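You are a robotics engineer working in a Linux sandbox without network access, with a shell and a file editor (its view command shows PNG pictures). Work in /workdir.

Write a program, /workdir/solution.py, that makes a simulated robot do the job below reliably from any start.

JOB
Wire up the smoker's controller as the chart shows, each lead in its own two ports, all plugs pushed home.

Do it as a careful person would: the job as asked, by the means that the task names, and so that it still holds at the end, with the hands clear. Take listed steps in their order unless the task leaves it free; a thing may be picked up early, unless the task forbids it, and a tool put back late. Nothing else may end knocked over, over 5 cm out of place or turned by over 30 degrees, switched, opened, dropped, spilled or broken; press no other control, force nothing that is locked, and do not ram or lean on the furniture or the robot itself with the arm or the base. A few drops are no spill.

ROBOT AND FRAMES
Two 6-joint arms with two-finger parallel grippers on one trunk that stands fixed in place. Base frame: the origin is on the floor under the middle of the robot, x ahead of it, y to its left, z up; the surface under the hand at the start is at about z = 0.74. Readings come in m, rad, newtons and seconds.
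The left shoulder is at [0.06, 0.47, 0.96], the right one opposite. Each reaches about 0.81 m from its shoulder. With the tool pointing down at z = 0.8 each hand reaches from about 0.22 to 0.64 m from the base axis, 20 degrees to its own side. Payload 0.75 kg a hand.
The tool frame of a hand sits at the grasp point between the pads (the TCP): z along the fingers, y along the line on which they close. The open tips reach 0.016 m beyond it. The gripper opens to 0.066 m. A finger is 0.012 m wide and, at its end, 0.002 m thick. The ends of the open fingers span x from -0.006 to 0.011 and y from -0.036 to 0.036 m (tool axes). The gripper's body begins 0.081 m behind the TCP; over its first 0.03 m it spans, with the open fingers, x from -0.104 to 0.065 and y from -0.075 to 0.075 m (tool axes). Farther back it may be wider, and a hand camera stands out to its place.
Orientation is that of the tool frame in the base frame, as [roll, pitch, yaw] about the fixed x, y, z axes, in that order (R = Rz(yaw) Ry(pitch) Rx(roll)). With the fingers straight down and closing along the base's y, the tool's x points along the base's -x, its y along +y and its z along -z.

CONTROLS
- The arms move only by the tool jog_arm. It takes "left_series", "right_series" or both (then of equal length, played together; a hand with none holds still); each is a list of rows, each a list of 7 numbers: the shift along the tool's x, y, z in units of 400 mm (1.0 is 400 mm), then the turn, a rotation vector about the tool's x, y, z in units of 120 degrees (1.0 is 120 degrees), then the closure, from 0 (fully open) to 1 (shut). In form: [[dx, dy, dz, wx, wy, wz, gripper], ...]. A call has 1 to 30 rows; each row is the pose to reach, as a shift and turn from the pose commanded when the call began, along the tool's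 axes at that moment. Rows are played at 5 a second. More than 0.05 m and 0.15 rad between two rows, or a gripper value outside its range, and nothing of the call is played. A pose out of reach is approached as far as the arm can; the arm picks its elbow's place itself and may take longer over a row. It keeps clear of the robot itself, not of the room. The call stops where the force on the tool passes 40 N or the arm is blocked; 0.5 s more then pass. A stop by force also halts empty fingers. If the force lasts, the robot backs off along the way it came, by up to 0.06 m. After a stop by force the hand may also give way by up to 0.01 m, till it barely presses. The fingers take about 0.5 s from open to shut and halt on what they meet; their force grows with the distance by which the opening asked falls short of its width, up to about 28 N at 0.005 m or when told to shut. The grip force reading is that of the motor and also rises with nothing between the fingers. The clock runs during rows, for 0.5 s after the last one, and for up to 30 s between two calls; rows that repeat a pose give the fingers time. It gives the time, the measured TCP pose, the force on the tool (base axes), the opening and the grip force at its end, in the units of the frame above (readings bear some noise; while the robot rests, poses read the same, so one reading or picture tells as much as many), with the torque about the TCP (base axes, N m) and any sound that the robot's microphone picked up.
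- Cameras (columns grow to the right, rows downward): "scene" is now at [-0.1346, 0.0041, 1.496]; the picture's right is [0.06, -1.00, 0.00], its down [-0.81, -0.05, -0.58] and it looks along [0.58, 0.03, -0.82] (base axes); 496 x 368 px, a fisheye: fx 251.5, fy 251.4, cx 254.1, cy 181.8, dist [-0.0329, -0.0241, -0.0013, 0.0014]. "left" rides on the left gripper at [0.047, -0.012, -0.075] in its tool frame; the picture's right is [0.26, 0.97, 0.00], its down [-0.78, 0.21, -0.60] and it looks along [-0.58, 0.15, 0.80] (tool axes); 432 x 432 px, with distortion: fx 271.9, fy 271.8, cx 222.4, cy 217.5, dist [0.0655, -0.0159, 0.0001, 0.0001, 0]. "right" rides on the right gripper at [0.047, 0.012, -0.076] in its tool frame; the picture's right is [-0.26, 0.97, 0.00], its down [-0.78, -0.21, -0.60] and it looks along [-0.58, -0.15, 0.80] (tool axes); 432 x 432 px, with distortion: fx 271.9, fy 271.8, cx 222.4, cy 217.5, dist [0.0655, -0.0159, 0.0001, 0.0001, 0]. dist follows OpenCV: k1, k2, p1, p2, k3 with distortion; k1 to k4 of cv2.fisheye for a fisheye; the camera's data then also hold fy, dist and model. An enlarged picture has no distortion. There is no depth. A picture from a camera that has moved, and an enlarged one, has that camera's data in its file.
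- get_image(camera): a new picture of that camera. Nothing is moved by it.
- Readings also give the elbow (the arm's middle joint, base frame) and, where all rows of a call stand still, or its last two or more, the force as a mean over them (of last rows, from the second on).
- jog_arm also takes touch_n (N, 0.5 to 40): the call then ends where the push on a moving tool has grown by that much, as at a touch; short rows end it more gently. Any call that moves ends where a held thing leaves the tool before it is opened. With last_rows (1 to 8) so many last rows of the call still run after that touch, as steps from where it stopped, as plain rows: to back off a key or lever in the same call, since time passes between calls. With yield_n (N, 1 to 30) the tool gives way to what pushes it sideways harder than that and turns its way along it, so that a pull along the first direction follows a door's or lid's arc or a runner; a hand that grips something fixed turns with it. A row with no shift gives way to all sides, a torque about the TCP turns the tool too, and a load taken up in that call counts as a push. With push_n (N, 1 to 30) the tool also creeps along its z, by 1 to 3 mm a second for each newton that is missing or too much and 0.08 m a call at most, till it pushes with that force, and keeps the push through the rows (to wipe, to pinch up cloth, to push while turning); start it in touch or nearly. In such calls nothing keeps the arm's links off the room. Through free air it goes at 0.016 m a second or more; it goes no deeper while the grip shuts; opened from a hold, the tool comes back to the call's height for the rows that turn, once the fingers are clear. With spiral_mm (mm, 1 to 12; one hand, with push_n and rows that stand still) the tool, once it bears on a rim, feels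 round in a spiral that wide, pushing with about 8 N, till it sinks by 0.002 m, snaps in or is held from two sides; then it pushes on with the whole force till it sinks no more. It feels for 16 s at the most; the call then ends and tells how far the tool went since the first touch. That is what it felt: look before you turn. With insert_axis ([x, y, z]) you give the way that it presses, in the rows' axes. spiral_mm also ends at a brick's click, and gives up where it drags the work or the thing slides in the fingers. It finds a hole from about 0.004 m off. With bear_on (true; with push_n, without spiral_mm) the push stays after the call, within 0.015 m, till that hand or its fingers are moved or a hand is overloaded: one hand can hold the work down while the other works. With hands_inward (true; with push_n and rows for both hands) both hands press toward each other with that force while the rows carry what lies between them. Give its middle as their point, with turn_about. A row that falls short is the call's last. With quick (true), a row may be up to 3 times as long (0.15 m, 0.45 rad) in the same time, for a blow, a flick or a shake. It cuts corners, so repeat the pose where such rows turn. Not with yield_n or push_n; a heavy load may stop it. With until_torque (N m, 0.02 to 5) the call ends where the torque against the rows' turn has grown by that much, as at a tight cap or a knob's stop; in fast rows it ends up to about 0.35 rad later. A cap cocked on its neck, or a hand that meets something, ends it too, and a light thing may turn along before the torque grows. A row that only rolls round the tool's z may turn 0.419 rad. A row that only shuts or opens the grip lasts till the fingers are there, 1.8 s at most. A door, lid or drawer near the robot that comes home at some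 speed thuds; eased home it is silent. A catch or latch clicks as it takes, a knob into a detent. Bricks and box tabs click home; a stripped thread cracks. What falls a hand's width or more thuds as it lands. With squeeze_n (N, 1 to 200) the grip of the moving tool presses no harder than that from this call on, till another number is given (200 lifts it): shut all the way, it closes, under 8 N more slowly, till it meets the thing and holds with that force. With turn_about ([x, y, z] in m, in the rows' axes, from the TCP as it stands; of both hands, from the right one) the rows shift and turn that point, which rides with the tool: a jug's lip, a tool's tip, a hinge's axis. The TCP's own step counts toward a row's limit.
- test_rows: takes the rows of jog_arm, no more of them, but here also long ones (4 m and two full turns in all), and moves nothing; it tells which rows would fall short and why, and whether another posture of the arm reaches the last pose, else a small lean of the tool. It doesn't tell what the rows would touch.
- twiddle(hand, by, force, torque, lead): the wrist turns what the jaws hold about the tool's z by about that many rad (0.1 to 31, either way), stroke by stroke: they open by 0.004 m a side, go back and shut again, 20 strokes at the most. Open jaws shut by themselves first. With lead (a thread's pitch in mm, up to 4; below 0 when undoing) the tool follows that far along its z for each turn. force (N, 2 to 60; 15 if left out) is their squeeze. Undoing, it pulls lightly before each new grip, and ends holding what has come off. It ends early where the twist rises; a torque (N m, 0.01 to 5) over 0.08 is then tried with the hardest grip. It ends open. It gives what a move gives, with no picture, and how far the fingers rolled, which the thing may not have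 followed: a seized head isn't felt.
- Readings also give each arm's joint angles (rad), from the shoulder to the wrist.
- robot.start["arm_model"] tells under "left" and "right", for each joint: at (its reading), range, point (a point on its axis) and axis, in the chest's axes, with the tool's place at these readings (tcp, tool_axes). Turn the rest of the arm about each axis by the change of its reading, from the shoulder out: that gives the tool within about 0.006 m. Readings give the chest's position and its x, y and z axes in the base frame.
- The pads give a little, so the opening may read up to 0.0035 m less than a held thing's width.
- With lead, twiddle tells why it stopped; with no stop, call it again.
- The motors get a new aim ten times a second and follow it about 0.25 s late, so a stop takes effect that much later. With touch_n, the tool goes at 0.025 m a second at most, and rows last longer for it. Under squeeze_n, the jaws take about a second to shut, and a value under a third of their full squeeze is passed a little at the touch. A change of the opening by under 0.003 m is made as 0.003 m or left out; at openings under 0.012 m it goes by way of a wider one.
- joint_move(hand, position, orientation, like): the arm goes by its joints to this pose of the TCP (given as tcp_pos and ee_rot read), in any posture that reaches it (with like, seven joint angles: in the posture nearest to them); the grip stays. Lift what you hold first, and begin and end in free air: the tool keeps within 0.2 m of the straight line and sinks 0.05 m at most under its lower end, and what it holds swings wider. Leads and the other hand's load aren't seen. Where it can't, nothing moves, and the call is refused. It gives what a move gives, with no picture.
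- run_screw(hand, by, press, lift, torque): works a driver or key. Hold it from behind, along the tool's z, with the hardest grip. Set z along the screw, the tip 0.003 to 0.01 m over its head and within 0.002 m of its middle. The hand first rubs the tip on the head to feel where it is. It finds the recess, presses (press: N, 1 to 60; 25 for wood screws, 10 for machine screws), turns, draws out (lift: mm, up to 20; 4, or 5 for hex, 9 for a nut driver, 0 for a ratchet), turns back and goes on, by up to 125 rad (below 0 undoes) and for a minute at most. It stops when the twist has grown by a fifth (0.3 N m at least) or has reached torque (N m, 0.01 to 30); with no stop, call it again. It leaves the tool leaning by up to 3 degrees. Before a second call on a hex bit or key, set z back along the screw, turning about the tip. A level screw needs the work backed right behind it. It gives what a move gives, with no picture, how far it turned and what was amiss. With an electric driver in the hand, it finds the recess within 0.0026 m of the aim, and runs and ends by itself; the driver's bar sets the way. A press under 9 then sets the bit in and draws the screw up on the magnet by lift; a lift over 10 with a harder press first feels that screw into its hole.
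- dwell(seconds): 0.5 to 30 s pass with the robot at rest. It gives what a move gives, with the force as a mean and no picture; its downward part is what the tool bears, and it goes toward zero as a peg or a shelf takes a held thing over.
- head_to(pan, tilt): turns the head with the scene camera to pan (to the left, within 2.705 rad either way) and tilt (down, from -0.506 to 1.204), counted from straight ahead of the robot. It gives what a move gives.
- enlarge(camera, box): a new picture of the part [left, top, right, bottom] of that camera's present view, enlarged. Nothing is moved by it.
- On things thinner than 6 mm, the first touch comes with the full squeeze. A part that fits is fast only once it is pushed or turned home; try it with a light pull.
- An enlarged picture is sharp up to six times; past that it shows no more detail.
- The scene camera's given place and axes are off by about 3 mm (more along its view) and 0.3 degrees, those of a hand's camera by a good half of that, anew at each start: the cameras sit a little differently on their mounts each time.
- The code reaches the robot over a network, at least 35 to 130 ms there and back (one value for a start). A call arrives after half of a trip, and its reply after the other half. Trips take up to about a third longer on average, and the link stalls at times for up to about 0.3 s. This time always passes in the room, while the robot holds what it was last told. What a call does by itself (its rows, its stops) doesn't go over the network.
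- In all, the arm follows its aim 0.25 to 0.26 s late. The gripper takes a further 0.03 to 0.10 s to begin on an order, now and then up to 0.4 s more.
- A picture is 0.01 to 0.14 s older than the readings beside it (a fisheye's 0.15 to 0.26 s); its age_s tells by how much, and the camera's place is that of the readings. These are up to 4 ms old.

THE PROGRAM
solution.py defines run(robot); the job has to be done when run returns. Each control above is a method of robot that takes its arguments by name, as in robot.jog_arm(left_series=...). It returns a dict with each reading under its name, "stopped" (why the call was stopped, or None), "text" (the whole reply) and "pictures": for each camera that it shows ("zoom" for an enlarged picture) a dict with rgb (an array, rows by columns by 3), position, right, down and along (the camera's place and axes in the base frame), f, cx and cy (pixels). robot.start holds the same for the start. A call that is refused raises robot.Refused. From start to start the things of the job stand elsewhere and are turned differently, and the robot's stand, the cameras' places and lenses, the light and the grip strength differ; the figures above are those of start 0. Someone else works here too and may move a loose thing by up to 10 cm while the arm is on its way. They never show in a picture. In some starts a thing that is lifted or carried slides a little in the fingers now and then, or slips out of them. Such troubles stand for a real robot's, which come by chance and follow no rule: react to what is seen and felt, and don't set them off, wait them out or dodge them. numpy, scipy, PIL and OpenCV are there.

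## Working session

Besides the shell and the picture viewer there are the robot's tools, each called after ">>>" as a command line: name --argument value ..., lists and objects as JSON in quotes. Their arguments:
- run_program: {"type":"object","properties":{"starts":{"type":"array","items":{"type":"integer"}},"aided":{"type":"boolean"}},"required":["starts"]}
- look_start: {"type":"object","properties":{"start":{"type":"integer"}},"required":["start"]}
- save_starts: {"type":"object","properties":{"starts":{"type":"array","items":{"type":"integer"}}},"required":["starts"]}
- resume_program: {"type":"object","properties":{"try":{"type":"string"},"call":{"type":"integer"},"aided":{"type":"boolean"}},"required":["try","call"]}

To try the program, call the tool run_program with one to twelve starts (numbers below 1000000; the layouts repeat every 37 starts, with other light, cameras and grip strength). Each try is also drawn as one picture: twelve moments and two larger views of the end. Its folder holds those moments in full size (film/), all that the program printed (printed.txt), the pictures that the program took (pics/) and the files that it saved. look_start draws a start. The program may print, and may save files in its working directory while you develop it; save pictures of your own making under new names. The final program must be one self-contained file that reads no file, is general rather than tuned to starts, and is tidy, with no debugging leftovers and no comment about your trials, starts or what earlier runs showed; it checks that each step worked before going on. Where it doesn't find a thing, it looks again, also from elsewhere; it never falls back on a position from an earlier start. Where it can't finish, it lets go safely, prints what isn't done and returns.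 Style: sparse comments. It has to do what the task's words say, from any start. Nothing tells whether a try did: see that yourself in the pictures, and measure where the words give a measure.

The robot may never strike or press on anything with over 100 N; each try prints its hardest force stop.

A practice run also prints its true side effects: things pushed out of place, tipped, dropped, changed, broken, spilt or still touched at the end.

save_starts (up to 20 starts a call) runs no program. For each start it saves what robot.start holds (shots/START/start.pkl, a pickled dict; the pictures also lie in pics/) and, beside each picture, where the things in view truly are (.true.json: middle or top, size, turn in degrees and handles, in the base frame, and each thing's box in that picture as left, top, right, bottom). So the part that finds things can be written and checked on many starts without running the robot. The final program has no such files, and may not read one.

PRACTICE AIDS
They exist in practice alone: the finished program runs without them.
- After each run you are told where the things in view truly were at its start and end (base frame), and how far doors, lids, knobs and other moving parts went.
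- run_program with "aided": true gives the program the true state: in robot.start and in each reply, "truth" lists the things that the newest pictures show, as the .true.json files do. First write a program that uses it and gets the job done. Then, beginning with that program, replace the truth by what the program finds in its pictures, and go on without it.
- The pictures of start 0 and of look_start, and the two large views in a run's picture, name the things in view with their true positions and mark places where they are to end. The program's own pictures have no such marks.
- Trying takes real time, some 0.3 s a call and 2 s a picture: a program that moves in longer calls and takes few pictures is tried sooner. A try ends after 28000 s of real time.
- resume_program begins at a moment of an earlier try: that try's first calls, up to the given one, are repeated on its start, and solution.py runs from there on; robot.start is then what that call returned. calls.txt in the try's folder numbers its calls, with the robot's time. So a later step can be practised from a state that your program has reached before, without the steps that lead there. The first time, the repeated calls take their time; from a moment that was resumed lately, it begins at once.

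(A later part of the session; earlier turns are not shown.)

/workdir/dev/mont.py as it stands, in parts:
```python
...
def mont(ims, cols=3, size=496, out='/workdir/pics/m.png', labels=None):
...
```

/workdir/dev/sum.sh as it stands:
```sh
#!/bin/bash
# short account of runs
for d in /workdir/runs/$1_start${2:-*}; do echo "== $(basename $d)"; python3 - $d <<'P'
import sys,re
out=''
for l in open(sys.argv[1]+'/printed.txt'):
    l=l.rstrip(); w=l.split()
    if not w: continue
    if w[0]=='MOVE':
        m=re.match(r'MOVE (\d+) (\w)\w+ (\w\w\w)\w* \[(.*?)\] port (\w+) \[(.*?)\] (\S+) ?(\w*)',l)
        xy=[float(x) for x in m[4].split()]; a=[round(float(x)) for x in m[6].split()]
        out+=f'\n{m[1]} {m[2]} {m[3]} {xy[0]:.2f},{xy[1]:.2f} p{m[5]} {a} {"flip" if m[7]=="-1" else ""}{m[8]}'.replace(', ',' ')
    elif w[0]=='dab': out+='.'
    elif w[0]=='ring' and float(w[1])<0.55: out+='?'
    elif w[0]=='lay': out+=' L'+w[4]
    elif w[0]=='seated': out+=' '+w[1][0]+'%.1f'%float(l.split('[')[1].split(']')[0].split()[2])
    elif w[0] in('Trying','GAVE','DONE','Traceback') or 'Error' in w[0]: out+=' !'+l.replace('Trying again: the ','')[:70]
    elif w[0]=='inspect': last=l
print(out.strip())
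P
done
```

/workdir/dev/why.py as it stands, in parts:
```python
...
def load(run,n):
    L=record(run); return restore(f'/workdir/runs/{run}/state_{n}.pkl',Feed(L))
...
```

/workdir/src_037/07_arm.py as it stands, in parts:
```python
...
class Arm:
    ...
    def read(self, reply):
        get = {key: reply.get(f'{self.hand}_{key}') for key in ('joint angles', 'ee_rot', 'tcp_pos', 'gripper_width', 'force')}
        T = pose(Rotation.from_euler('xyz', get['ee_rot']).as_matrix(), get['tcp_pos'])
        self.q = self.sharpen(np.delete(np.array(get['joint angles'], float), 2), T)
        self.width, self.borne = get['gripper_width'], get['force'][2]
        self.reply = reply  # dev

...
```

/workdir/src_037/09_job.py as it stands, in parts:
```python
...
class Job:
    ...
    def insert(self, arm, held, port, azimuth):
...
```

```bash
cd /workdir; ls runs/037_start130 | head -30; for s in 121 130; do echo == $s; grep -E "^(inspect|MOVE| seated|Trying| pull| stands)" runs/037_start$s/printed.txt | cut -c1-220; done
```

```text
calls.txt
film
film.png
log.pkl
pics
printed.txt
solution.py
state_134.pkl
state_171.pkl
state_196.pkl
state_233.pkl
state_270.pkl
state_305.pkl
state_340.pkl
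state_376.pkl
state_428.pkl
state_462.pkl
state_489.pkl
state_524.pkl
state_579.pkl
state_60.pkl
state_621.pkl
state_97.pkl
== 121
inspect
MOVE 66 left red [0.4649 0.378 ] port 0 [ 32.  0.  0. -60.] 1 
 stands 0.7812 [-1.0907 -0.0215 0.1759]
 seated True [-1.0907 -0.0215 0.1759] [ 0.0132 -0.0046 -0.9999]
inspect 0:0.81/-0.8
MOVE 107 left red [0.4779 0.42 ] port 7 [ 24. 15. -10.  0.] 1 
Trying again: the red plug sits badly in the fingers.
inspect 0:0.75/-0.1
MOVE 134 left red [0.4289 0.406 ] port 7 [40. 15. 0. 0.] 1 
 stands 0.7188 [-0.1755 0.2821 -0.1314]
 seated True [-0.1755 0.2821 -0.1314] [ 0.0086 -0.0676 -0.9977]
inspect 0:0.62/0.1 7:0.86/-0.3
MOVE 171 left purple [0.2909 0.033 ] port 2 [ 40.  0. -60.  0.] 1 
 stands 0.7937 [-0.0414 -0.0851 -0.2248]
 seated True [-0.0414 -0.0851 -0.2248] [ 0.016  0.0006 -0.9999]
inspect 0:0.61/0.3 2:0.76/-0.7 7:0.69/0.8
MOVE 209 right purple [0.3959 0.064 ] port 9 [ 32. -30.  0.  0.] 1 
 stands 0.6625 [-0.7354 0.0673 -0.0995]
 seated True [-0.7354 0.0673 -0.0995] [-0.01  0.0078 -0.9999]
inspect 0:0.61/0.3 2:0.74/-0.7 7:0.83/0.1 9:0.79/-0.5
MOVE 244 right orange [ 0.4279 -0.103 ] port 6 [ 32.  0. 20. -30.] 1 
 stands 0.5938 [0.5029 0.1336 0.278 ]
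 seated True [0.5029 0.1336 0.278 ] [ 0.001 -0.0028 -1.  ]
inspect 0:0.57/0.5 2:0.77/-0.4 6:0.63/-0.6 7:0.86/1.5 9:0.76/-0.4
MOVE 282 left orange [0.4109 0.259 ] port 1 [ 24. -15.  0.  0.] 1 
 stands 0.7875 [-1.115 -0.203  0.0565]
 seated True [-1.115 -0.203  0.0565] [ 0.0176 -0.0084 -0.9998]
inspect 1:0.71/-1.1 0:0.61/0.5 2:0.75/-0.4 6:0.66/-0.6 7:0.85/1.5 9:0.79/-0.5
MOVE 318 left yellow [0.3699 0.272 ] port 8 [ 40.  0.  0. -30.] 1 
 stands 0.6625 [ 0.2196 0.1215 -0.7216]
 seated True [ 0.2196 0.1215 -0.7216] [-0.0069 0.0009 -1.  ]
inspect 1:0.71/-1.1 0:0.62/0.6 2:0.75/-0.3 6:0.68/-0.6 7:0.81/1.5 8:0.64/-0.4 9:0.74/-0.5
MOVE 359 left yellow [0.4219 0.066 ] port None [0. 0. 0. 0.] 1 
inspect 1:0.71/-1.1 0:0.61/0.5 2:0.74/-0.3 6:0.65/-0.6 7:0.81/1.5 8:0.87/-0.4 9:0.46/-0.5
MOVE 381 right yellow [0.3109 0.023 ] port 3 [ 32. -15.  0.  0.] 1 
 stands 0.8875 [-0.186  0.1625 0.1163]
 seated True [-0.186  0.1625 0.1163] [-0.0009 -0.0015 -1.  ]
inspect 1:0.71/-1.0 0:0.63/0.6 2:0.76/-0.4 6:0.66/-0.6 7:0.84/1.5 8:0.87/-0.4 9:0.62/-0.4 3:0.81/-0.5
MOVE 417 right green [ 0.3149 -0.148 ] port 4 [40. 0. 0. 60.] 1 
 stands 0.8938 [-0.4137 0.0957 0.0326]
 seated True [-0.4137 0.0957 0.0326] [ 0.0056 0.0005 -1.  ]
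inspect 1:0.71/-1.0 0:0.62/0.6 2:0.76/-0.3 6:0.65/-0.6 7:0.84/1.6 8:0.87/-0.4 9:0.64/-0.4 3:0.81/-0.5 4:0.81/-0.6
MOVE 455 right green [ 0.4409 -0.513 ] port 11 [24. 0. 0. 0.] 1 
 stands 0.6625 [ 0.4452 -0.127  0.0739]
 seated True [ 0.4452 -0.127  0.0739] [ 0.0087 0.02  -0.9998]
inspect 1:0.71/-1.0 0:0.62/0.6 2:0.75/-0.3 6:0.67/-0.6 7:0.84/1.6 8:0.87/-0.4 9:0.62/-0.4 11:0.83/-0.5 3:0.81/-0.5 4:0.71/-0.3
MOVE 489 right blue [ 0.3469 -0.012 ] port 5 [ 40.  0. -20. 40.] 1 
 stands 0.8375 [ 0.9473 -0.2563 0.3277]
 seated True [ 0.9473 -0.2563 0.3277] [-0.0002 0.0052 -1.  ]
inspect 1:0.71/-1.0 0:0.62/0.6 2:0.75/-0.3 6:0.68/-0.6 7:0.83/1.6 8:0.87/-0.4 9:0.64/-0.4 11:0.84/-0.4 3:0.81/-0.5 5:0.71/0.5 4:0.74/-0.2
MOVE 524 right blue [ 0.2889 -0.462 ] port 10 [40. 0. 0. 0.] 1 
 stands 0.675 [-0.0371 -0.0375 0.0835]
 seated True [-0.0371 -0.0375 0.0835] [-0.0093 0.0389 -0.9992]
inspect 1:0.71/-1.1 0:0.62/0.6 2:0.75/-0.3 6:0.67/-0.6 7:0.84/1.6 8:0.87/-0.5 9:0.53/-0.6 10:0.72/-1.5 11:0.83/-0.4 3:0.81/-0.6 5:0.78/-0.2 4:0.72/-0.3
== 130
inspect
MOVE 66 right blue [ 0.3166 -0.435 ] port 5 [ 40.  0. -20. 40.] 1 
 stands 0.825 [-0.6214 -0.0474 0.0562]
 seated True [-0.6214 -0.0474 0.0562] [ 0.0221 0.0159 -0.9996]
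inspect 5:0.74/-0.4
MOVE 103 right blue [ 0.3756 -0.512 ] port 10 [32. 0. 0. 0.] 1 
 stands 0.7188 [ 0.9292 -0.3812 -0.1992]
 seated True [ 0.9292 -0.3812 -0.1992] [-0.0028 0.0623 -0.9981]
inspect 10:0.71/-0.1 5:0.59/0.7
MOVE 140 right green [ 0.3356 -0.167 ] port 4 [ 40.  0. -40. 20.] 1 
 stands 0.8875 [ 0.4479 -0.3308 -0.7756]
 seated True [ 0.4479 -0.3308 -0.7756] [ 0.0105 0.0079 -0.9999]
inspect 10:0.72/-0.3 5:0.62/0.8 4:0.82/-0.6
MOVE 177 right green [ 0.3256 -0.428 ] port 11 [ 32. -15.  0.  0.] 1 
Trying again: the green plug sits badly in the fingers.
inspect 10:0.75/-0.6 5:0.59/0.8 4:0.83/-0.5
MOVE 202 right green [ 0.3386 -0.43 ] port 11 [ 40. -15.  0.  0.] 1 
 stands 0.6875 [-0.2533 -0.2483 -0.7149]
 seated True [-0.2533 -0.2483 -0.7149] [-0.0116 0.0072 -0.9999]
inspect 10:0.74/-0.4 11:0.82/-0.3 5:0.65/0.8 4:0.76/-0.5
MOVE 239 left red [0.3866 0.443 ] port 0 [ 40.  0. 20. -40.] 1 
 stands 0.6813 [-1.9522 -0.5379 0.4585]
 seated True [-1.9522 -0.5379 0.4585] [ 0.019 -0.0029 -0.9998]
inspect 0:0.78/-0.8 10:0.69/-0.0 11:0.82/-0.3 5:0.64/0.8 4:0.76/-0.5
MOVE 276 left red [0.3786 0.435 ] port 7 [40. 0. 0. 0.] 1 
 stands 0.6937 [-0.0602 0.2008 -0.6762]
 seated True [-0.0602 0.2008 -0.6762] [-0.0015 -0.0243 -0.9997]
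inspect 0:0.61/0.3 7:0.86/-0.0 10:0.70/-0.1 11:0.82/-0.3 5:0.67/0.8 4:0.76/-0.5
MOVE 311 left yellow [0.4196 0.02 ] port 8 [ 32.  0. -20. 40.] 1 
 stands 0.6625 [-1.0409 0.4405 -0.4313]
 seated True [-1.0409 0.4405 -0.4313] [ 0.0006 -0.0063 -1.  ]
inspect 0:0.62/0.3 7:0.86/0.0 8:0.86/-0.2 10:0.78/-0.9 11:0.82/-0.3 5:0.64/0.8 4:0.75/-0.5
MOVE 346 right yellow [ 0.3666 -0.182 ] port 3 [24. 15. 0. 0.] 1 
 stands 0.7812 [-0.1902 -0.2173 -0.2965]
 seated True [-0.1902 -0.2173 -0.2965] [ 0.0235 0.005 -0.9997]
inspect 0:0.62/0.3 7:0.86/-0.0 8:0.86/-0.1 10:0.71/-0.2 11:0.82/-0.3 3:0.80/-0.7 5:0.68/0.8 4:0.75/-0.5
MOVE 382 left purple [0.3326 0.233 ] port 2 [ 40.  0. 30. -30.] 1 
 stands 0.7937 [ 1.6023 1.2129 -0.7102]
 seated True [ 1.6023 1.2129 -0.7102] [ 0.0057 -0.0022 -1.  ]
inspect 0:0.64/0.3 2:0.78/0.2 7:0.86/0.2 8:0.86/-0.1 10:0.70/-0.2 11:0.82/-0.3 3:0.80/-0.7 5:0.66/0.8 4:0.75/-0.5
MOVE 434 left purple [0.3166 0.149 ] port 9 [ 32.  0. -20.  0.] 1 
 stands 0.7063 [ 0.9109 -0.0188 -0.2843]
 seated True [ 0.9109 -0.0188 -0.2843] [-0.0062 0.0035 -1.  ]
inspect 0:0.64/0.3 2:0.63/0.1 7:0.86/0.2 8:0.86/-0.1 9:0.81/0.2 10:0.71/-0.2 11:0.82/-0.3 3:0.80/-0.7 5:0.68/0.8 4:0.75/-0.5
MOVE 468 right orange [ 0.4586 -0.028 ] port None [0. 0. 0. 0.] 1 ROLL
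inspect 0:0.66/0.3 2:0.64/0.1 7:0.86/0.2 8:0.86/-0.1 9:0.81/0.2 10:0.68/0.1 11:0.82/-0.3 3:0.80/-0.6 5:0.68/0.8 4:0.75/-0.5
MOVE 495 left orange [0.3746 0.223 ] port 1 [ 40.  0. 40. -20.] 1 
 stands 0.725 [ 0.5641 0.522 -0.3079]
 seated True [ 0.5641 0.522 -0.3079] [ 0.0018 -0.0077 -1.  ]
inspect 1:0.85/0.0 0:0.61/0.4 2:0.62/-0.0 7:0.86/0.2 8:0.86/-0.1 9:0.82/0.2 10:0.68/0.3 11:0.82/-0.3 3:0.80/-0.6 5:0.69/0.8 4:0.74/-0.5
MOVE 530 left orange [0.3896 0.202 ] port 6 [ 32. -30.  0.  0.] 1 
 stands 0.75 [-1.1 -0.5 2. ]
 stands 0.7937 [-0.7 -0.3 2.1]
 seated False [-0.7 -0.3 2.1] [-0.0145 0.033 -0.9993]
inspect 1:0.84/-0.5 0:0.65/0.4 2:0.64/0.0 6:0.71/1.7 7:0.74/0.9 8:0.86/-0.1 9:0.86/-0.1 10:0.68/0.3 11:0.82/-0.3 3:0.81/-0.6 5:0.67/0.8 4:0.75/-0.5
MOVE 585 left orange [0.5199 0.0483] port 6 [40. 0. 0. 0.] 1 UNPLUG
 stands 0.775 [-2.2 0.4 4.3]
 stands 0.7688 [-1.7 0.4 4.2]
 stands 0.7063 [-0.5 0.3 3.2]
 pull 8 [ 3.3 -3.3 17. ] [-1.2 0.8 -7.1] 0.0133 
 stands 0.5875 [ 0.1695 -0.3338 -0.0906]
 seated True [ 0.1695 -0.3338 -0.0906] [-0.0144 -0.0032 -0.9999]
inspect 1:0.84/-0.5 0:0.59/0.5 2:0.63/0.0 6:0.51/0.2 7:0.68/2.1 8:0.86/-0.1 9:0.86/-0.2 10:0.68/0.3 11:0.81/-0.3 3:0.81/-0.5 5:0.68/0.8 4:0.75/-0.5
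```

```bash
cd /workdir; cat dev/pick.py | head -40; python3 dev/calls.py 037_121 244 284 2>&1 | cut -c1-200; sed -n '/^MOVE 244/,/^MOVE 282/p' runs/037_start121/printed.txt | cut -c1-180; cat src/03_board.py | head -30
```

```text
"""pick.py cols size run:idx,idx run:idx ... (idx may be 'bN' = last hand picture before call N)"""
import sys,pickle,glob,cv2,numpy as np
sys.path.insert(0,'/workdir/dev'); from mont import mont
ims,lab=[],[]
for a in sys.argv[3:]:
    run,sel=a.split(':'); r,s=run.split('_'); L=pickle.load(open(f'/workdir/runs/{r}_start{s}/log.pkl','rb'))
    for t in sel.split(','):
        if t[0]=='b': idx=[max(i for i in range(1,min(int(t[1:]),len(L))) if L[i][2]['pictures'] and L[i][1]['camera']!='scene')]
        elif t[0]=='s': idx=[i for i in range(1,min(int(t[1:-1])+1,len(L))) if L[i][2]['pictures'] and L[i][1]['camera']=='scene'][-3:]; idx=[idx['lmr'.index(t[-1])]]
        elif '-' in t: x,y=map(int,t.split('-')); idx=[i for i in range(x,min(y+1,len(L))) if L[i][2]['pictures'] and L[i][1]['camera']!='scene']
        else: idx=[int(t)]
        for i in idx: ims.append((255*(cv2.imdecode(list(L[i][2]['pictures'].values())[0]['rgb'],1)[...,::-1]/255.)**0.8).astype(np.uint8)); lab.append(f'{s}:{i}')
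mont(ims,int(sys.argv[1]),int(sys.argv[2]),labels=lab); print(len(ims))
245 r 24 [ 0.416 -0.111  0.83 ] [0.64 0.51 1.75 0.7  0.61 1.79] [-9.7, -7.9, 2.7] 0.0238  
246 r 3 [ 0.416 -0.11   0.829] [0.65 0.51 1.75 0.7  0.61 1.79] [1.3, 1.5, 0.8] 0.0398  
248 r 4 [ 0.42  -0.114  0.785] [0.62 0.62 1.75 0.83 0.56 1.59] [-7.8, -5.3, 4.7] 0.0338  
250 r 1 [ 0.417 -0.114  0.765] [0.64 0.66 1.74 0.83 0.53 1.58] [-9.0, -7.6, 5.4] 0.0338  
252 r 4 [ 0.418 -0.113  0.756] [0.64 0.69 1.74 0.86 0.51 1.55] [-9.1, -7.8, 6.3] 0.0338  
253 r 4 [ 0.42  -0.112  0.756] [0.64 0.69 1.73 0.85 0.52 1.56] [-9.9, -6.5, 5.4] 0.0135  
254 r 4 [ 0.408 -0.111  0.805] [0.66 0.55 1.77 0.74 0.56 1.71] [11.1, 8.0, -7.4] 0.0135  
256 r 26 [0.343 0.139 1.06 ] [ 1.41  0.87  0.74 -1.42  1.16  1.14] [-3.8, -25.9, -3.2] 0.0138  
257 r 23 [0.473 0.054 0.867] [ 1.07  0.84  1.25 -1.39  0.58  1.75] [1.5, 3.9, 3.2] 0.0138  
259 r 4 [0.468 0.054 0.864] [ 1.08  0.84  1.3  -1.54  0.59  1.9 ] [3.3, 4.6, 2.5] 0.0138  
261 r 4 [0.477 0.055 0.845] [ 1.06  0.9   1.26 -1.58  0.59  1.94] [-8.1, -14.0, 6.2] 0.0138  
262 r 1 [0.493 0.057 0.84 ] [ 1.04  0.93  1.2  -1.56  0.56  1.9 ] [-10.3, -13.6, 6.9] 0.0135  
265 r 1 [0.496 0.057 0.838] [ 1.03  0.94  1.19 -1.57  0.56  1.9 ] [-10.8, -13.9, 8.0] 0.0135  
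266 r 1 [0.496 0.056 0.836] [ 1.03  0.94  1.19 -1.56  0.56  1.9 ] [1.6, 5.6, 4.7] 0.0135  
267 r 4 [0.497 0.056 0.833] [ 1.03  0.95  1.18 -1.57  0.56  1.9 ] [-7.7, -9.5, 8.5] 0.0135  
268 r 6 [0.497 0.055 0.828] [ 1.03  0.96  1.18 -1.57  0.56  1.91] [1.9, 6.8, 11.7] 0.0135  
269 r 4 [0.497 0.055 0.826] [ 1.03  0.96  1.18 -1.58  0.55  1.92] [-8.3, -10.9, 23.6] 0.0135  
270 r 4 [0.496 0.055 0.822] [ 1.03  0.97  1.18 -1.59  0.55  1.94] [-0.5, 1.5, 24.4] 0.0135  snap
271 r 5 [0.496 0.055 0.823] [ 1.03  0.97  1.18 -1.58  0.55  1.92] [-4.5, -0.4, 2.6] 0.0135  
272 r 3 [0.496 0.057 0.824] [ 1.03  0.97  1.18 -1.59  0.55  1.93] [-2.6, 1.8, 1.7] 0.023  
274 r 7 [0.408 0.019 0.872] [ 1.16  0.66  1.62 -1.68  0.66  2.13] [7.3, 12.9, -8.1] 0.0235  
275 r 30 [ 0.318 -0.548  1.036] [-0.19 -0.34  2.01 -0.14  1.41 -0.09] [11.3, -2.1, 3.6] 0.0235  
276 r 2 [ 0.292 -0.546  1.04 ] [-0.3  -0.4   2.03 -0.02  1.48 -0.27] [10.5, -2.3, 3.6] 0.0235  
283 l 15 [0.408 0.249 0.836] [ 0.66  0.62  1.47 -0.21  1.43 -0.45] [-9.6, 8.2, 2.6] 0.0238  
284 l 3 [0.409 0.248 0.834] [ 0.66  0.63  1.47 -0.21  1.42 -0.45] [-2.4, 2.3, -0.3] 0.0398  
MOVE 244 right orange [ 0.4279 -0.103 ] port 6 [ 32.  0. 20. -30.] 1 
 sight 2 0.875 [ 0.4281 -0.1018 0.7501] [0.0655 0.9978 0.0037]
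 sight 3 0.8875 [ 0.428 -0.102  0.7485] [ 0.0629 0.9978 -0.0192]
 sight 3 0.8875 [ 0.4278 -0.1017 0.7487] [ 0.064  0.9977 -0.0223]
 down [32. 0. 0.] 0.034 [0.0414 0.6609 0.4934] [-9.1 -7.8 6.3]
 in hand 1 0.6687 [ 2.6 0.3 12. ] [ 0.4 30.7] 0.0135
 lay None 30 0 0.17 24 11
 in hand 1 0.6937 [ 2.4 0.3 11.5] [ 0.3 27.4] 0.0138
 ring 0.935 [-0.1884 0.5485 1.1627]
 ring 0.8949 [2.1 0.7 0.6]
 in hand 1 0.7438 [ 2.4 0.4 11.6] [ 0.4 27.4] 0.0135
 dab [0. 0.] [0.3927 0.8225 0.0477]
  push 7 [0.3 0.2 5.1] [ 1.9 6.8 11.7] 
  push 11 [0.2 0.5 3.1] [ -8.3 -10.9 23.6] 
  push 15 [-0.144  0.3667 -0.7968] [-0.5 1.5 24.4] snap
 stands 0.5938 [0.5029 0.1336 0.278 ]
 seated True [0.5029 0.1336 0.278 ] [ 0.001 -0.0028 -1.  ]
MARK 276 t 432
inspect 0:0.57/0.5 2:0.77/-0.4 6:0.63/-0.6 7:0.86/1.5 9:0.76/-0.4
survey ora2:0.411/0.259/126/0.92 yel0:0.406/-0.060/-90/0.93,0.370/0.272/102/0.92 gre1:0.275/-0.468/-90/0.94,0.315/-0.148/96/0.93 blu1:0.332/-0.036/90/0.95,0.328/-0.368/-90/0.94
options ora:-7.3 yel:9.6 gre:14.9 blu:18.3
MOVE 282 left orange [0.4109 0.259 ] port 1 [ 24. -15.  0.  0.] 1 

# The board, in its own frame: the origin lies under the middle of the row of box ports

TABLE, PLANK, BOX_TOP, UNIT_TOP = 0.74, 0.758, 0.784, 0.8007
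BOX_Y = (0.31, 0.235, 0.16, -0.16, -0.235, -0.31)
PORTS = np.array([[0.0, y, BOX_TOP] for y in BOX_Y] + [[0.0132, 0.035 * (2.5 - i), UNIT_TOP] for i in range(6)])
BOXES = [(-0.02, 0.04, y - 0.03, y + 0.03, BOX_TOP) for y in BOX_Y]
UNIT = (-0.008, 0.101, -0.11, 0.11, UNIT_TOP)
BASE = (-0.029, 0.12, -0.36, 0.36, PLANK)
TABLETOP = (-0.275, 0.47, -0.65, 0.65)
SHEET = (-0.06, 0.13, -0.37, 0.37, 0.0005)


def within(p, block, pad=0.0):
    x0, x1, y0, y1 = block[:4]
    return (p[..., 0] > x0 - pad) & (p[..., 0] < x1 + pad) & (p[..., 1] > y0 - pad) & (p[..., 1] < y1 + pad)


def spot_board(view):
    """Match six light boxes beside a dark controller; gives the fit and the board's pose."""
    step, best = 0.003, (0.0, None)
    cells = grid(-0.06, 0.066, -0.36, 0.36, step, BOX_TOP)
    light = sum(within(cells, (-0.044, 0.038, y - 0.03, y + 0.03)) for y in BOX_Y)
    pattern = blur(light - 0.6 * within(cells, (-0.032, 0.1, -0.11, 0.11)), 1)
    for yaw in rad(np.arange(-16, 17, 2)):
        field = grid(0.25, 0.85, -0.7, 0.7, step, BOX_TOP)
        img = view.sample(field @ rz(yaw).T)[0].min(2).astype(np.float32)
        fit, (c, r) = summit(cv2.matchTemplate(img, pattern, cv2.TM_CCOEFF_NORMED))
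        if fit > best[0]:
            best = fit, pose(rz(yaw), rz(yaw) @ (field[0, 0] - cells[0, 0] - np.array([r, c, 0]) * step))
```

```bash
cd /workdir; python3 dev/pick.py 4 380 037_121:s243m,258,263,273,s281m 037_130:s529m,s584m,s630m
```

```text
8
```

View /workdir/pics/m.png

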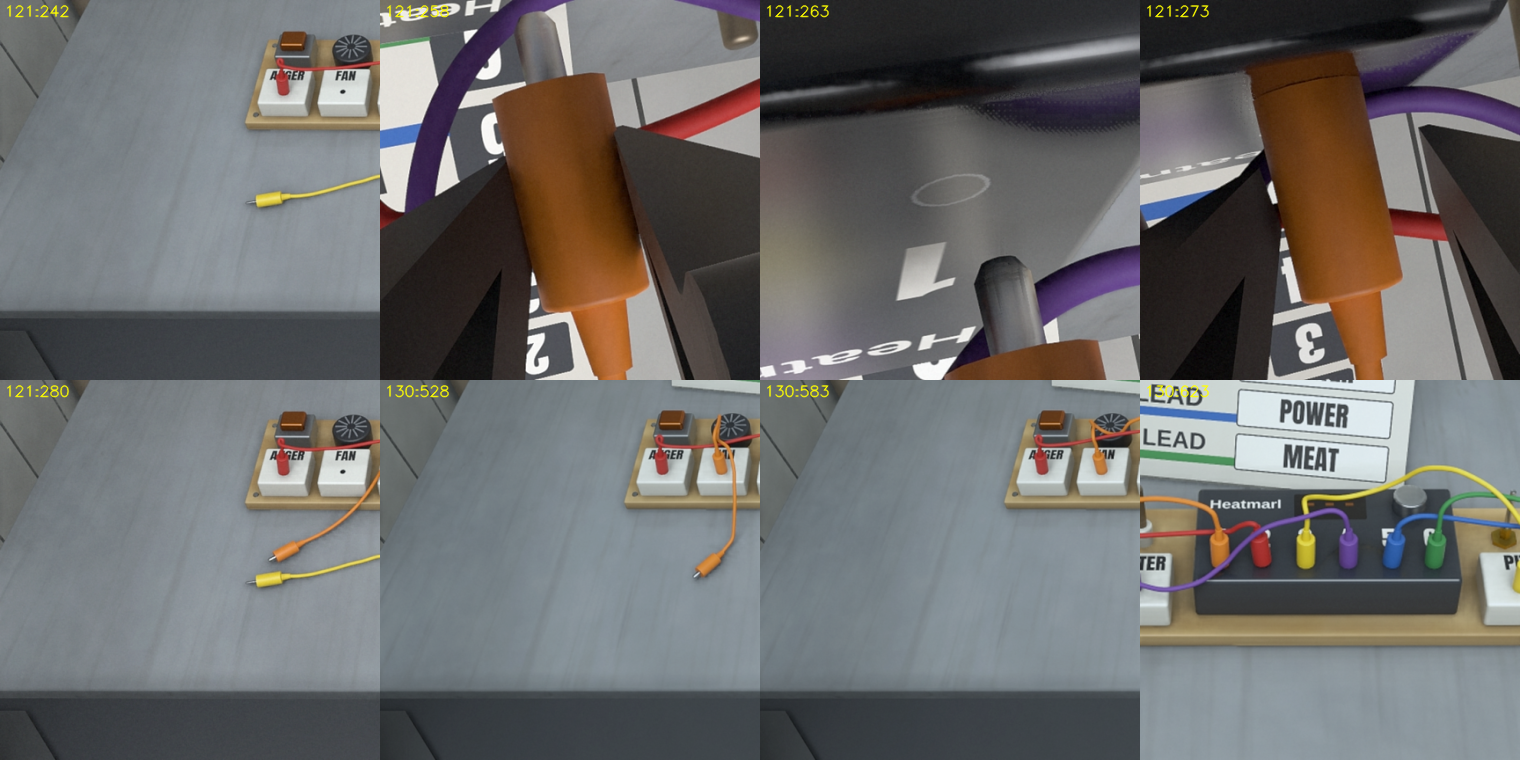

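```bash
cd /workdir; python3 - <<'E'
import pickle,cv2,numpy as np,sys
sys.path.insert(0,'dev'); from mont import mont
ims=[];lab=[]
for run,marks in (('037_start121',(165,238,276)),('037_start130',(524,579,621))):
    L=pickle.load(open(f'runs/{run}/log.pkl','rb'))
    for m in marks:
        idx=[i for i in range(m+1,min(m+8,len(L))) if L[i][2]['pictures'] and L[i][1]['camera']=='scene']
        i=idx[1]
        im=cv2.imdecode(list(L[i][2]['pictures'].values())[0]['rgb'],1)[...,::-1]
        h,w=im.shape[:2]
        c=im[int(h*.22):int(h*.62),int(w*.1):int(w*.6)]
        ims.append(cv2.resize((255*(c/255.)**0.7).astype(np.uint8),None,fx=3,fy=3,interpolation=cv2.INTER_CUBIC)); lab.append(f'{run[-3:]}:{i} {w}x{h}')
mont(ims,3,520,labels=lab)
E
```

```text
(no output)
```

View /workdir/pics/m.png

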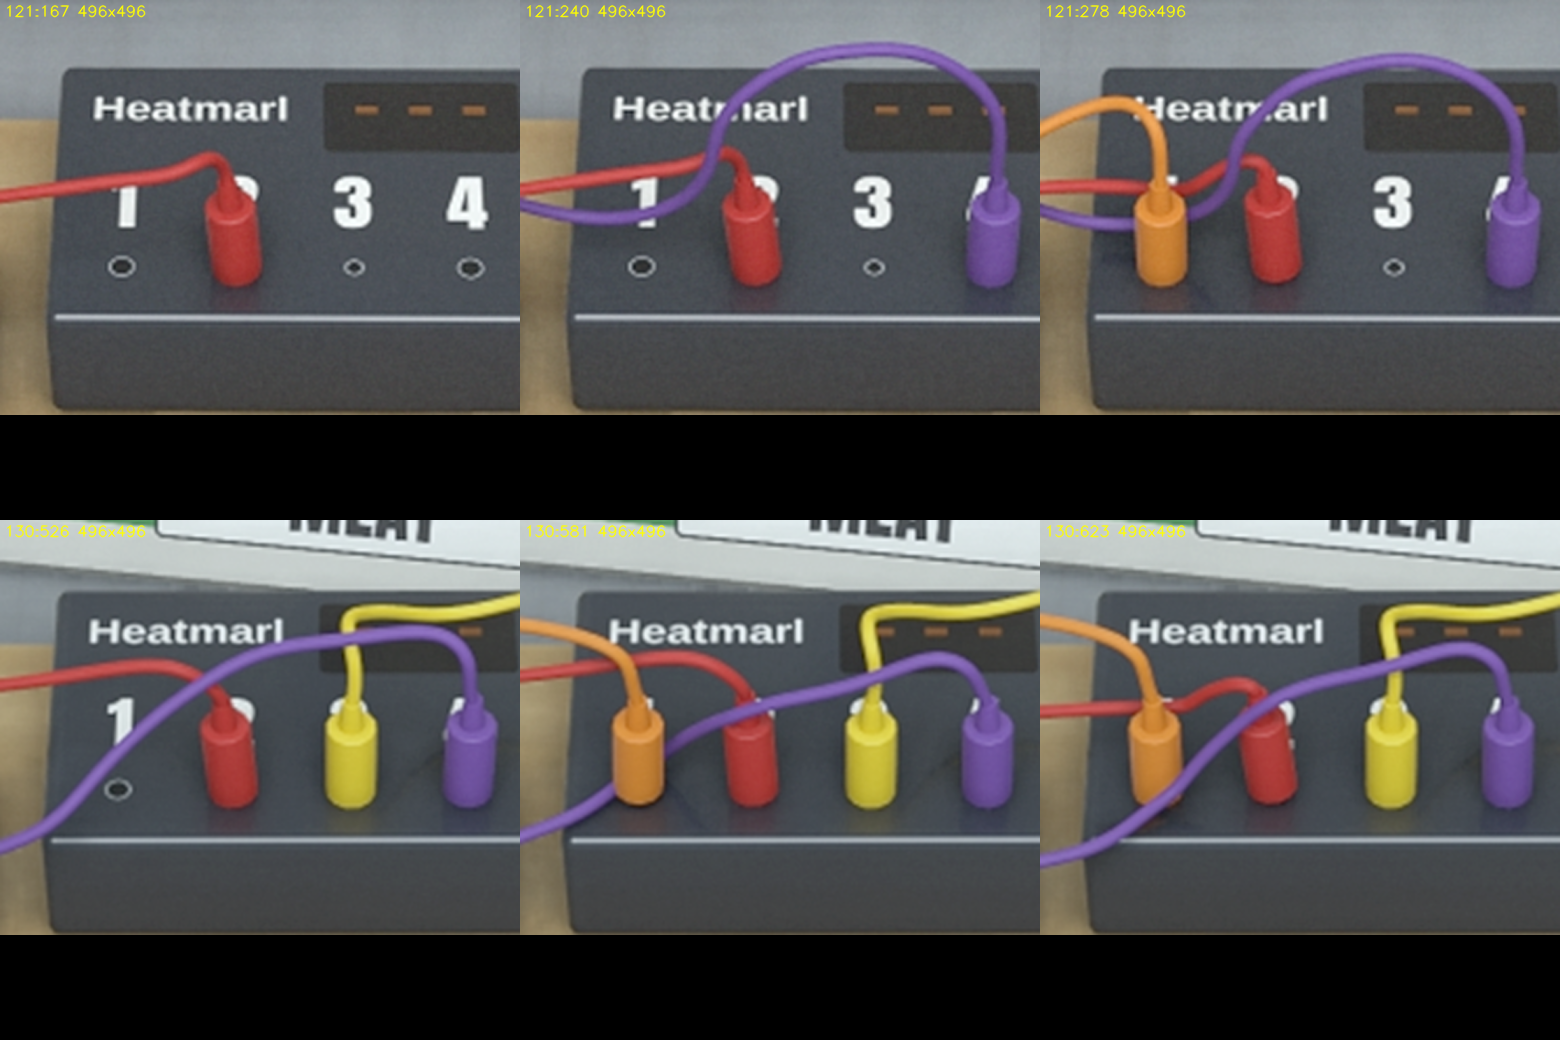

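```bash
cd /workdir; cat > dev/order.py <<'E'
import glob,re,sys,numpy as np
rows=[]
for d in sorted(glob.glob('runs/03[02-9]_*')+glob.glob('runs/04*')):
    try: T=open(d+'/printed.txt').read().splitlines()
    except: continue
    ins=[{int(a):(float(b),float(c)) for a,b,c in re.findall(r'(\d+):([\d.]+)/(-?[\d.]+)',l)} for l in T if l.startswith('inspect')]
    if len(ins)<8 or len(ins[-1])<12: continue
    first={p:min(i for i,x in enumerate(ins) if p in x and x[p][0]>0.3) for p in range(12)}
    o=''
    for long_,short in (((0,7),6),((5,10),11)):
        before=max(first[p] for p in long_)<first[short]
        o+=f'  {"LONG-first" if before else "short-first"} box {ins[-1][long_[0]][1]:5.1f} ctl {ins[-1][long_[1]][1]:5.1f}'
    oth=max((ins[-1][p][1],p,ins[-1][p][0]) for p in range(12) if p not in (0,7,5,10))
    print(d[5:],o,' other max',oth)
E
python3 dev/order.py
```

```text
030_start49   short-first box   0.2 ctl  -0.1  short-first box  -0.2 ctl  -0.9  other max (0.1, 9, 0.85)
030_start51   LONG-first box   0.4 ctl   0.5  LONG-first box  -0.1 ctl  -0.2  other max (-0.3, 6, 0.64)
030_start52   LONG-first box  -0.3 ctl   0.2  short-first box   0.0 ctl  -1.1  other max (0.6, 2, 0.67)
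030_start53   LONG-first box   0.6 ctl  -0.1  short-first box   1.0 ctl  -0.5  other max (0.6, 2, 0.72)
030_start54   LONG-first box   0.8 ctl   0.4  short-first box   0.8 ctl   0.4  other max (0.4, 11, 0.64)
030_start55   LONG-first box   0.6 ctl  -0.1  LONG-first box   0.8 ctl  -0.2  other max (0.5, 6, 0.64)
030_start57   short-first box  -0.3 ctl  -0.1  LONG-first box   0.4 ctl  -0.5  other max (0.4, 6, 0.85)
030_start58   LONG-first box   0.0 ctl   0.3  short-first box  -0.4 ctl  -0.7  other max (0.6, 6, 0.65)
030_start59   short-first box   0.2 ctl  -0.2  short-first box   0.4 ctl  -0.3  other max (0.3, 9, 0.79)
032_start86   short-first box   1.1 ctl  -0.0  short-first box   0.2 ctl  -0.7  other max (0.1, 11, 0.58)
032_start87   LONG-first box   0.9 ctl   0.4  short-first box   1.2 ctl  -1.0  other max (0.7, 2, 0.48)
032_start88   short-first box   0.2 ctl  -0.4  short-first box   1.0 ctl  -1.1  other max (0.1, 1, 0.86)
032_start89   LONG-first box   0.0 ctl  -0.1  short-first box   0.8 ctl  -0.2  other max (0.3, 2, 0.68)
032_start90   LONG-first box   0.1 ctl   0.1  short-first box   0.9 ctl   0.1  other max (0.2, 4, 0.79)
032_start91   LONG-first box   0.2 ctl   0.1  short-first box   0.6 ctl  -0.7  other max (0.2, 2, 0.68)
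032_start92   LONG-first box   0.1 ctl   0.4  LONG-first box   0.7 ctl   0.8  other max (0.7, 2, 0.64)
032_start93   LONG-first box   0.5 ctl   0.0  LONG-first box   1.0 ctl  -1.0  other max (0.4, 1, 0.72)
032_start94   LONG-first box  -0.4 ctl  -0.4  LONG-first box  -0.1 ctl   1.4  other max (0.2, 2, 0.63)
032_start95   LONG-first box   0.3 ctl  -0.3  short-first box   0.1 ctl  -0.7  other max (0.0, 2, 0.79)
032_start96   LONG-first box  -0.2 ctl  -0.0  LONG-first box  -0.1 ctl  -0.3  other max (-0.4, 8, 0.82)
032_start97   LONG-first box   0.4 ctl   0.7  short-first box  -0.5 ctl  -1.2  other max (0.4, 2, 0.52)
034_start111   LONG-first box   0.6 ctl  -0.2  LONG-first box   1.1 ctl   1.2  other max (0.3, 2, 0.79)
034_start112   short-first box   0.4 ctl  -0.4  short-first box   0.3 ctl  -1.6  other max (0.4, 2, 0.68)
034_start113   LONG-first box   0.3 ctl   1.1  short-first box   0.7 ctl  -1.1  other max (0.5, 6, 0.51)
034_start115   LONG-first box   0.8 ctl   0.9  LONG-first box   0.2 ctl  -0.1  other max (0.8, 2, 0.7)
034_start116   LONG-first box   1.3 ctl  -0.2  short-first box   0.5 ctl  -1.2  other max (0.3, 2, 0.67)
034_start117   LONG-first box  -0.0 ctl   0.1  LONG-first box   0.5 ctl  -0.4  other max (0.3, 2, 0.63)
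034_start118   short-first box  -0.3 ctl  -0.4  short-first box   0.7 ctl  -1.4  other max (0.4, 9, 0.86)
034_start119   LONG-first box   0.3 ctl   0.1  short-first box   0.0 ctl  -1.3  other max (0.4, 2, 0.61)
034_start120   LONG-first box   0.2 ctl  -0.1  short-first box   0.6 ctl  -1.4  other max (0.2, 2, 0.7)
034_start122   LONG-first box   0.5 ctl   0.2  short-first box   0.3 ctl   0.4  other max (0.1, 9, 0.7)
037_start114   LONG-first box   0.2 ctl   0.5  short-first box  -0.0 ctl  -0.9  other max (-0.1, 11, 0.82)
037_start121   LONG-first box   0.6 ctl   1.6  short-first box  -0.2 ctl  -1.5  other max (-0.3, 4, 0.72)
037_start123   short-first box   0.3 ctl  -0.1  short-first box   0.2 ctl  -0.9  other max (0.3, 2, 0.7)
037_start124   LONG-first box   0.0 ctl   0.2  short-first box   1.0 ctl  -0.8  other max (0.6, 2, 0.68)
037_start125   short-first box  -0.1 ctl   0.5  short-first box   0.5 ctl  -0.5  other max (1.0, 6, 0.52)
037_start126   LONG-first box  -0.2 ctl  -0.0  short-first box   0.5 ctl  -1.0  other max (0.0, 2, 0.76)
037_start127   LONG-first box   0.0 ctl   0.1  short-first box  -0.6 ctl  -0.5  other max (0.3, 1, 0.81)
037_start128   LONG-first box   0.0 ctl   0.8  short-first box   1.4 ctl   0.3  other max (0.4, 11, 0.82)
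037_start130   LONG-first box   0.5 ctl   2.1  LONG-first box   0.8 ctl   0.3  other max (0.2, 6, 0.51)
037_start131   short-first box   0.5 ctl   0.0  LONG-first box   0.1 ctl   0.5  other max (-0.1, 8, 0.86)
037_start133   short-first box  -0.2 ctl  -0.5  LONG-first box   0.4 ctl  -0.9  other max (0.3, 6, 0.81)
037_start134   LONG-first box   0.2 ctl   0.5  short-first box   0.5 ctl  -0.6  other max (0.7, 2, 0.51)
```

```bash
cd /workdir; for s in 121 130 124 126 128; do grep -m1 "'red'" runs/037_start$s/printed.txt | cut -c1-260; grep "^options" runs/037_start$s/printed.txt | awk 'NF>3' | head -8; done; bash dev/sum.sh 037 131
```

```text
[ 0.5079 -0.037 ] {'orange': [1, 6], 'red': [0, 7], 'yellow': [3, 8], 'purple': [2, 9], 'blue': [5, 10], 'green': [4, 11]} [0.01 0.01 0.01 0.014 0.014 0.01 ] [0.   0.   0.   0.1371 0.   0.  ]
options red:9.9 ora:14.1 yel:16.7 gre:16.5 blu:24.9 pur:11.2
options red:-7.5 ora:13.7 yel:16.7 gre:16.6 blu:24.8 pur:11.8
options red:-7.7 ora:13.6 yel:16.7 gre:16.5 blu:24.8 pur:11.8
options ora:13.7 yel:16.8 gre:16.5 blu:24.9 pur:10.8
options ora:1.6 yel:13.0 gre:16.5 blu:18.4 pur:-3.1
options ora:1.7 yel:9.6 gre:16.5 blu:18.4
options ora:-7.3 yel:9.6 gre:14.9 blu:18.3
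options yel:9.5 gre:14.9 blu:18.3
[ 0.5066 -0.0392] {'orange': [1, 6], 'red': [0, 7], 'yellow': [3, 8], 'purple': [2, 9], 'blue': [5, 10], 'green': [4, 11]} [0.01 0.01 0.01 0.014 0.014 0.01 ] [0.   0.   0.   0.1125 0.   0.  ]
options red:2.0 ora:10.0 yel:13.5 gre:5.1 blu:2.0 pur:3.6
options red:2.0 ora:8.0 yel:10.1 gre:0.9 blu:-8.7 pur:3.6
options red:2.0 ora:7.9 yel:9.1 gre:0.9 pur:3.6
options red:2.0 ora:8.0 yel:5.7 gre:-8.4 pur:3.6
options red:2.0 ora:8.0 yel:5.7 gre:-7.6 pur:3.6
options red:2.0 ora:8.0 yel:4.7 pur:3.6
options red:-8.9 ora:8.0 yel:2.2 pur:3.6
options ora:9.0 yel:2.3 pur:2.6
[0.4566 0.0067] {'orange': [1, 6], 'red': [0, 7], 'yellow': [3, 8], 'purple': [2, 9], 'blue': [5, 10], 'green': [4, 11]} [0.01 0.01 0.01 0.014 0.014 0.01 ] [0. 0. 0. 0. 0. 0.]
options red:8.2 ora:15.0 yel:16.8 gre:4.1 blu:5.7 pur:6.5
options red:8.3 ora:13.8 yel:11.9 gre:-3.0 blu:1.7 pur:6.5
options red:8.3 ora:13.8 yel:11.9 gre:-7.6 blu:1.7 pur:6.5
options red:8.2 ora:13.8 yel:10.9 blu:0.7 pur:6.5
options red:4.0 ora:5.2 yel:3.6 blu:-8.7 pur:6.5
options red:4.0 ora:5.2 yel:2.6 pur:6.5
options red:4.1 ora:5.8 yel:-4.2 pur:5.5
options red:4.1 ora:5.7 yel:-2.7 pur:5.5
[ 0.5054 -0.0419] {'orange': [1, 6], 'red': [0, 7], 'yellow': [3, 8], 'purple': [2, 9], 'blue': [5, 10], 'green': [4, 11]} [0.01 0.01 0.01 0.014 0.014 0.01 ] [0.   0.   0.   0.1416 0.   0.  ]
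options red:2.2 ora:4.1 yel:16.6 gre:2.5 blu:6.4 pur:10.7
options red:-2.9 ora:6.4 yel:16.6 gre:1.8 blu:3.4 pur:6.1
options red:-8.6 ora:7.2 yel:16.2 gre:1.9 blu:3.4 pur:6.1
options ora:1.7 yel:13.7 gre:1.8 blu:3.4 pur:2.6
options ora:-8.0 yel:16.4 gre:1.9 blu:3.4 pur:4.3
options yel:13.7 gre:1.8 blu:3.4 pur:1.6
options yel:10.7 gre:1.9 blu:3.4 pur:-5.0
options yel:7.2 gre:1.8 blu:3.4
[ 0.5498 -0.0877] {'orange': [1, 6], 'red': [0, 7], 'yellow': [3, 8], 'purple': [2, 9], 'blue': [5, 10], 'green': [4, 11]} [0.01 0.01 0.01 0.014 0.014 0.01 ] [0.   0.1172 0.   0.122 0.   0.  ]
options red:3.3 ora:10.6 yel:20.5 gre:0.9 blu:14.2 pur:17.6
options red:3.4 ora:10.6 yel:13.1 gre:-8.7 blu:11.9 pur:10.8
options red:3.4 ora:10.7 yel:12.1 blu:7.8 pur:10.8
options red:-8.1 ora:10.5 yel:13.0 blu:8.7 pur:10.8
options ora:10.6 yel:13.6 blu:8.7 pur:9.8
options ora:10.6 yel:13.6 blu:-8.7 pur:9.7
options ora:10.6 yel:12.6 pur:9.6
options ora:8.7 yel:4.6 pur:5.8
== 037_start131
74 l red 0.20,0.28 pNone [0 0 0 0] ROLL !red plug lies otherwise than it seemed.
93 l red 0.20,0.28 pNone [0 0 0 0] ROLL !red plug lies otherwise than it seemed.
104 r pur 0.29,-0.04 p9 [24 0 30 -30]  L0.17. T-0.2
142 l pur 0.26,0.08 p2 [32 0 0 0] . T-0.0
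179 r blu 0.32,-0.10 p10 [40 0 20 -40]  L0.17. T-0.3
217 l blu 0.40,0.01 pNone [0 -15 0 0]  !fingers did not shut on the blue plug alone.
236 l blu 0.39,0.02 pNone [0 0 0 0] 
261 r blu 0.27,0.02 p5 [24 -15 -30 0] . T0.0
296 r gre 0.23,-0.14 p4 [40 45 -40 20]  L0.17.. T-0.7
338 r gre 0.28,-0.44 p11 [32 -15 0 0] . T-0.2
374 l yel 0.38,0.30 p8 [32 0 -30 30]  L0.17. T-0.0
410 r yel 0.33,-0.23 p3 [32 15 0 0] .. T0.1
459 r ora 0.34,-0.46 p6 [40 0 0 40]  L0.17. T-0.2
497 l ora 0.29,0.02 p1 [32 15 0 0] . T0.1
559 l red 0.20,-0.04 pNone [0 0 0 0] ROLL !red plug lies otherwise than it seemed.
578 l red 0.20,0.28 pNone [0 0 0 0] ROLL !red plug lies otherwise than it seemed.
597 l red 0.20,0.28 pNone [0 0 0 0] ROLL !red plug lies otherwise than it seemed.
616 l red 0.20,0.28 pNone [0 0 0 0] ROLL !red plug lies otherwise than it seemed.
635 l red 0.20,0.28 pNone [0 0 0 0] ROLL !red plug lies otherwise than it seemed.
654 l red 0.20,0.28 pNone [0 0 0 0] ROLL !red plug lies otherwise than it seemed.
673 l red 0.20,0.28 pNone [0 0 0 0] ROLL !red plug lies otherwise than it seemed.
692 l red 0.20,0.28 pNone [0 0 0 0] ROLL !red plug lies otherwise than it seemed.
717 r red 0.20,-0.04 pNone [0 0 0 0] ROLL !red plug lies otherwise than it seemed.
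740 l red 0.20,0.29 pNone [0 0 0 0] ROLL !red plug lies otherwise than it seemed.
765 r red 0.20,-0.04 pNone [0 0 0 0] ROLL !red plug lies otherwise than it seemed.
784 l red 0.20,0.28 pNone [0 0 0 0] ROLL !red plug lies otherwise than it seemed.
809 l red 0.20,-0.04 pNone [0 0 0 0] ROLL
836 l red 0.37,0.38 p0 [32 0 20 -40]  L0.17. T-0.1
873 l red 0.35,0.42 p7 [40 -15 0 0] . T-0.4 !DONE
```

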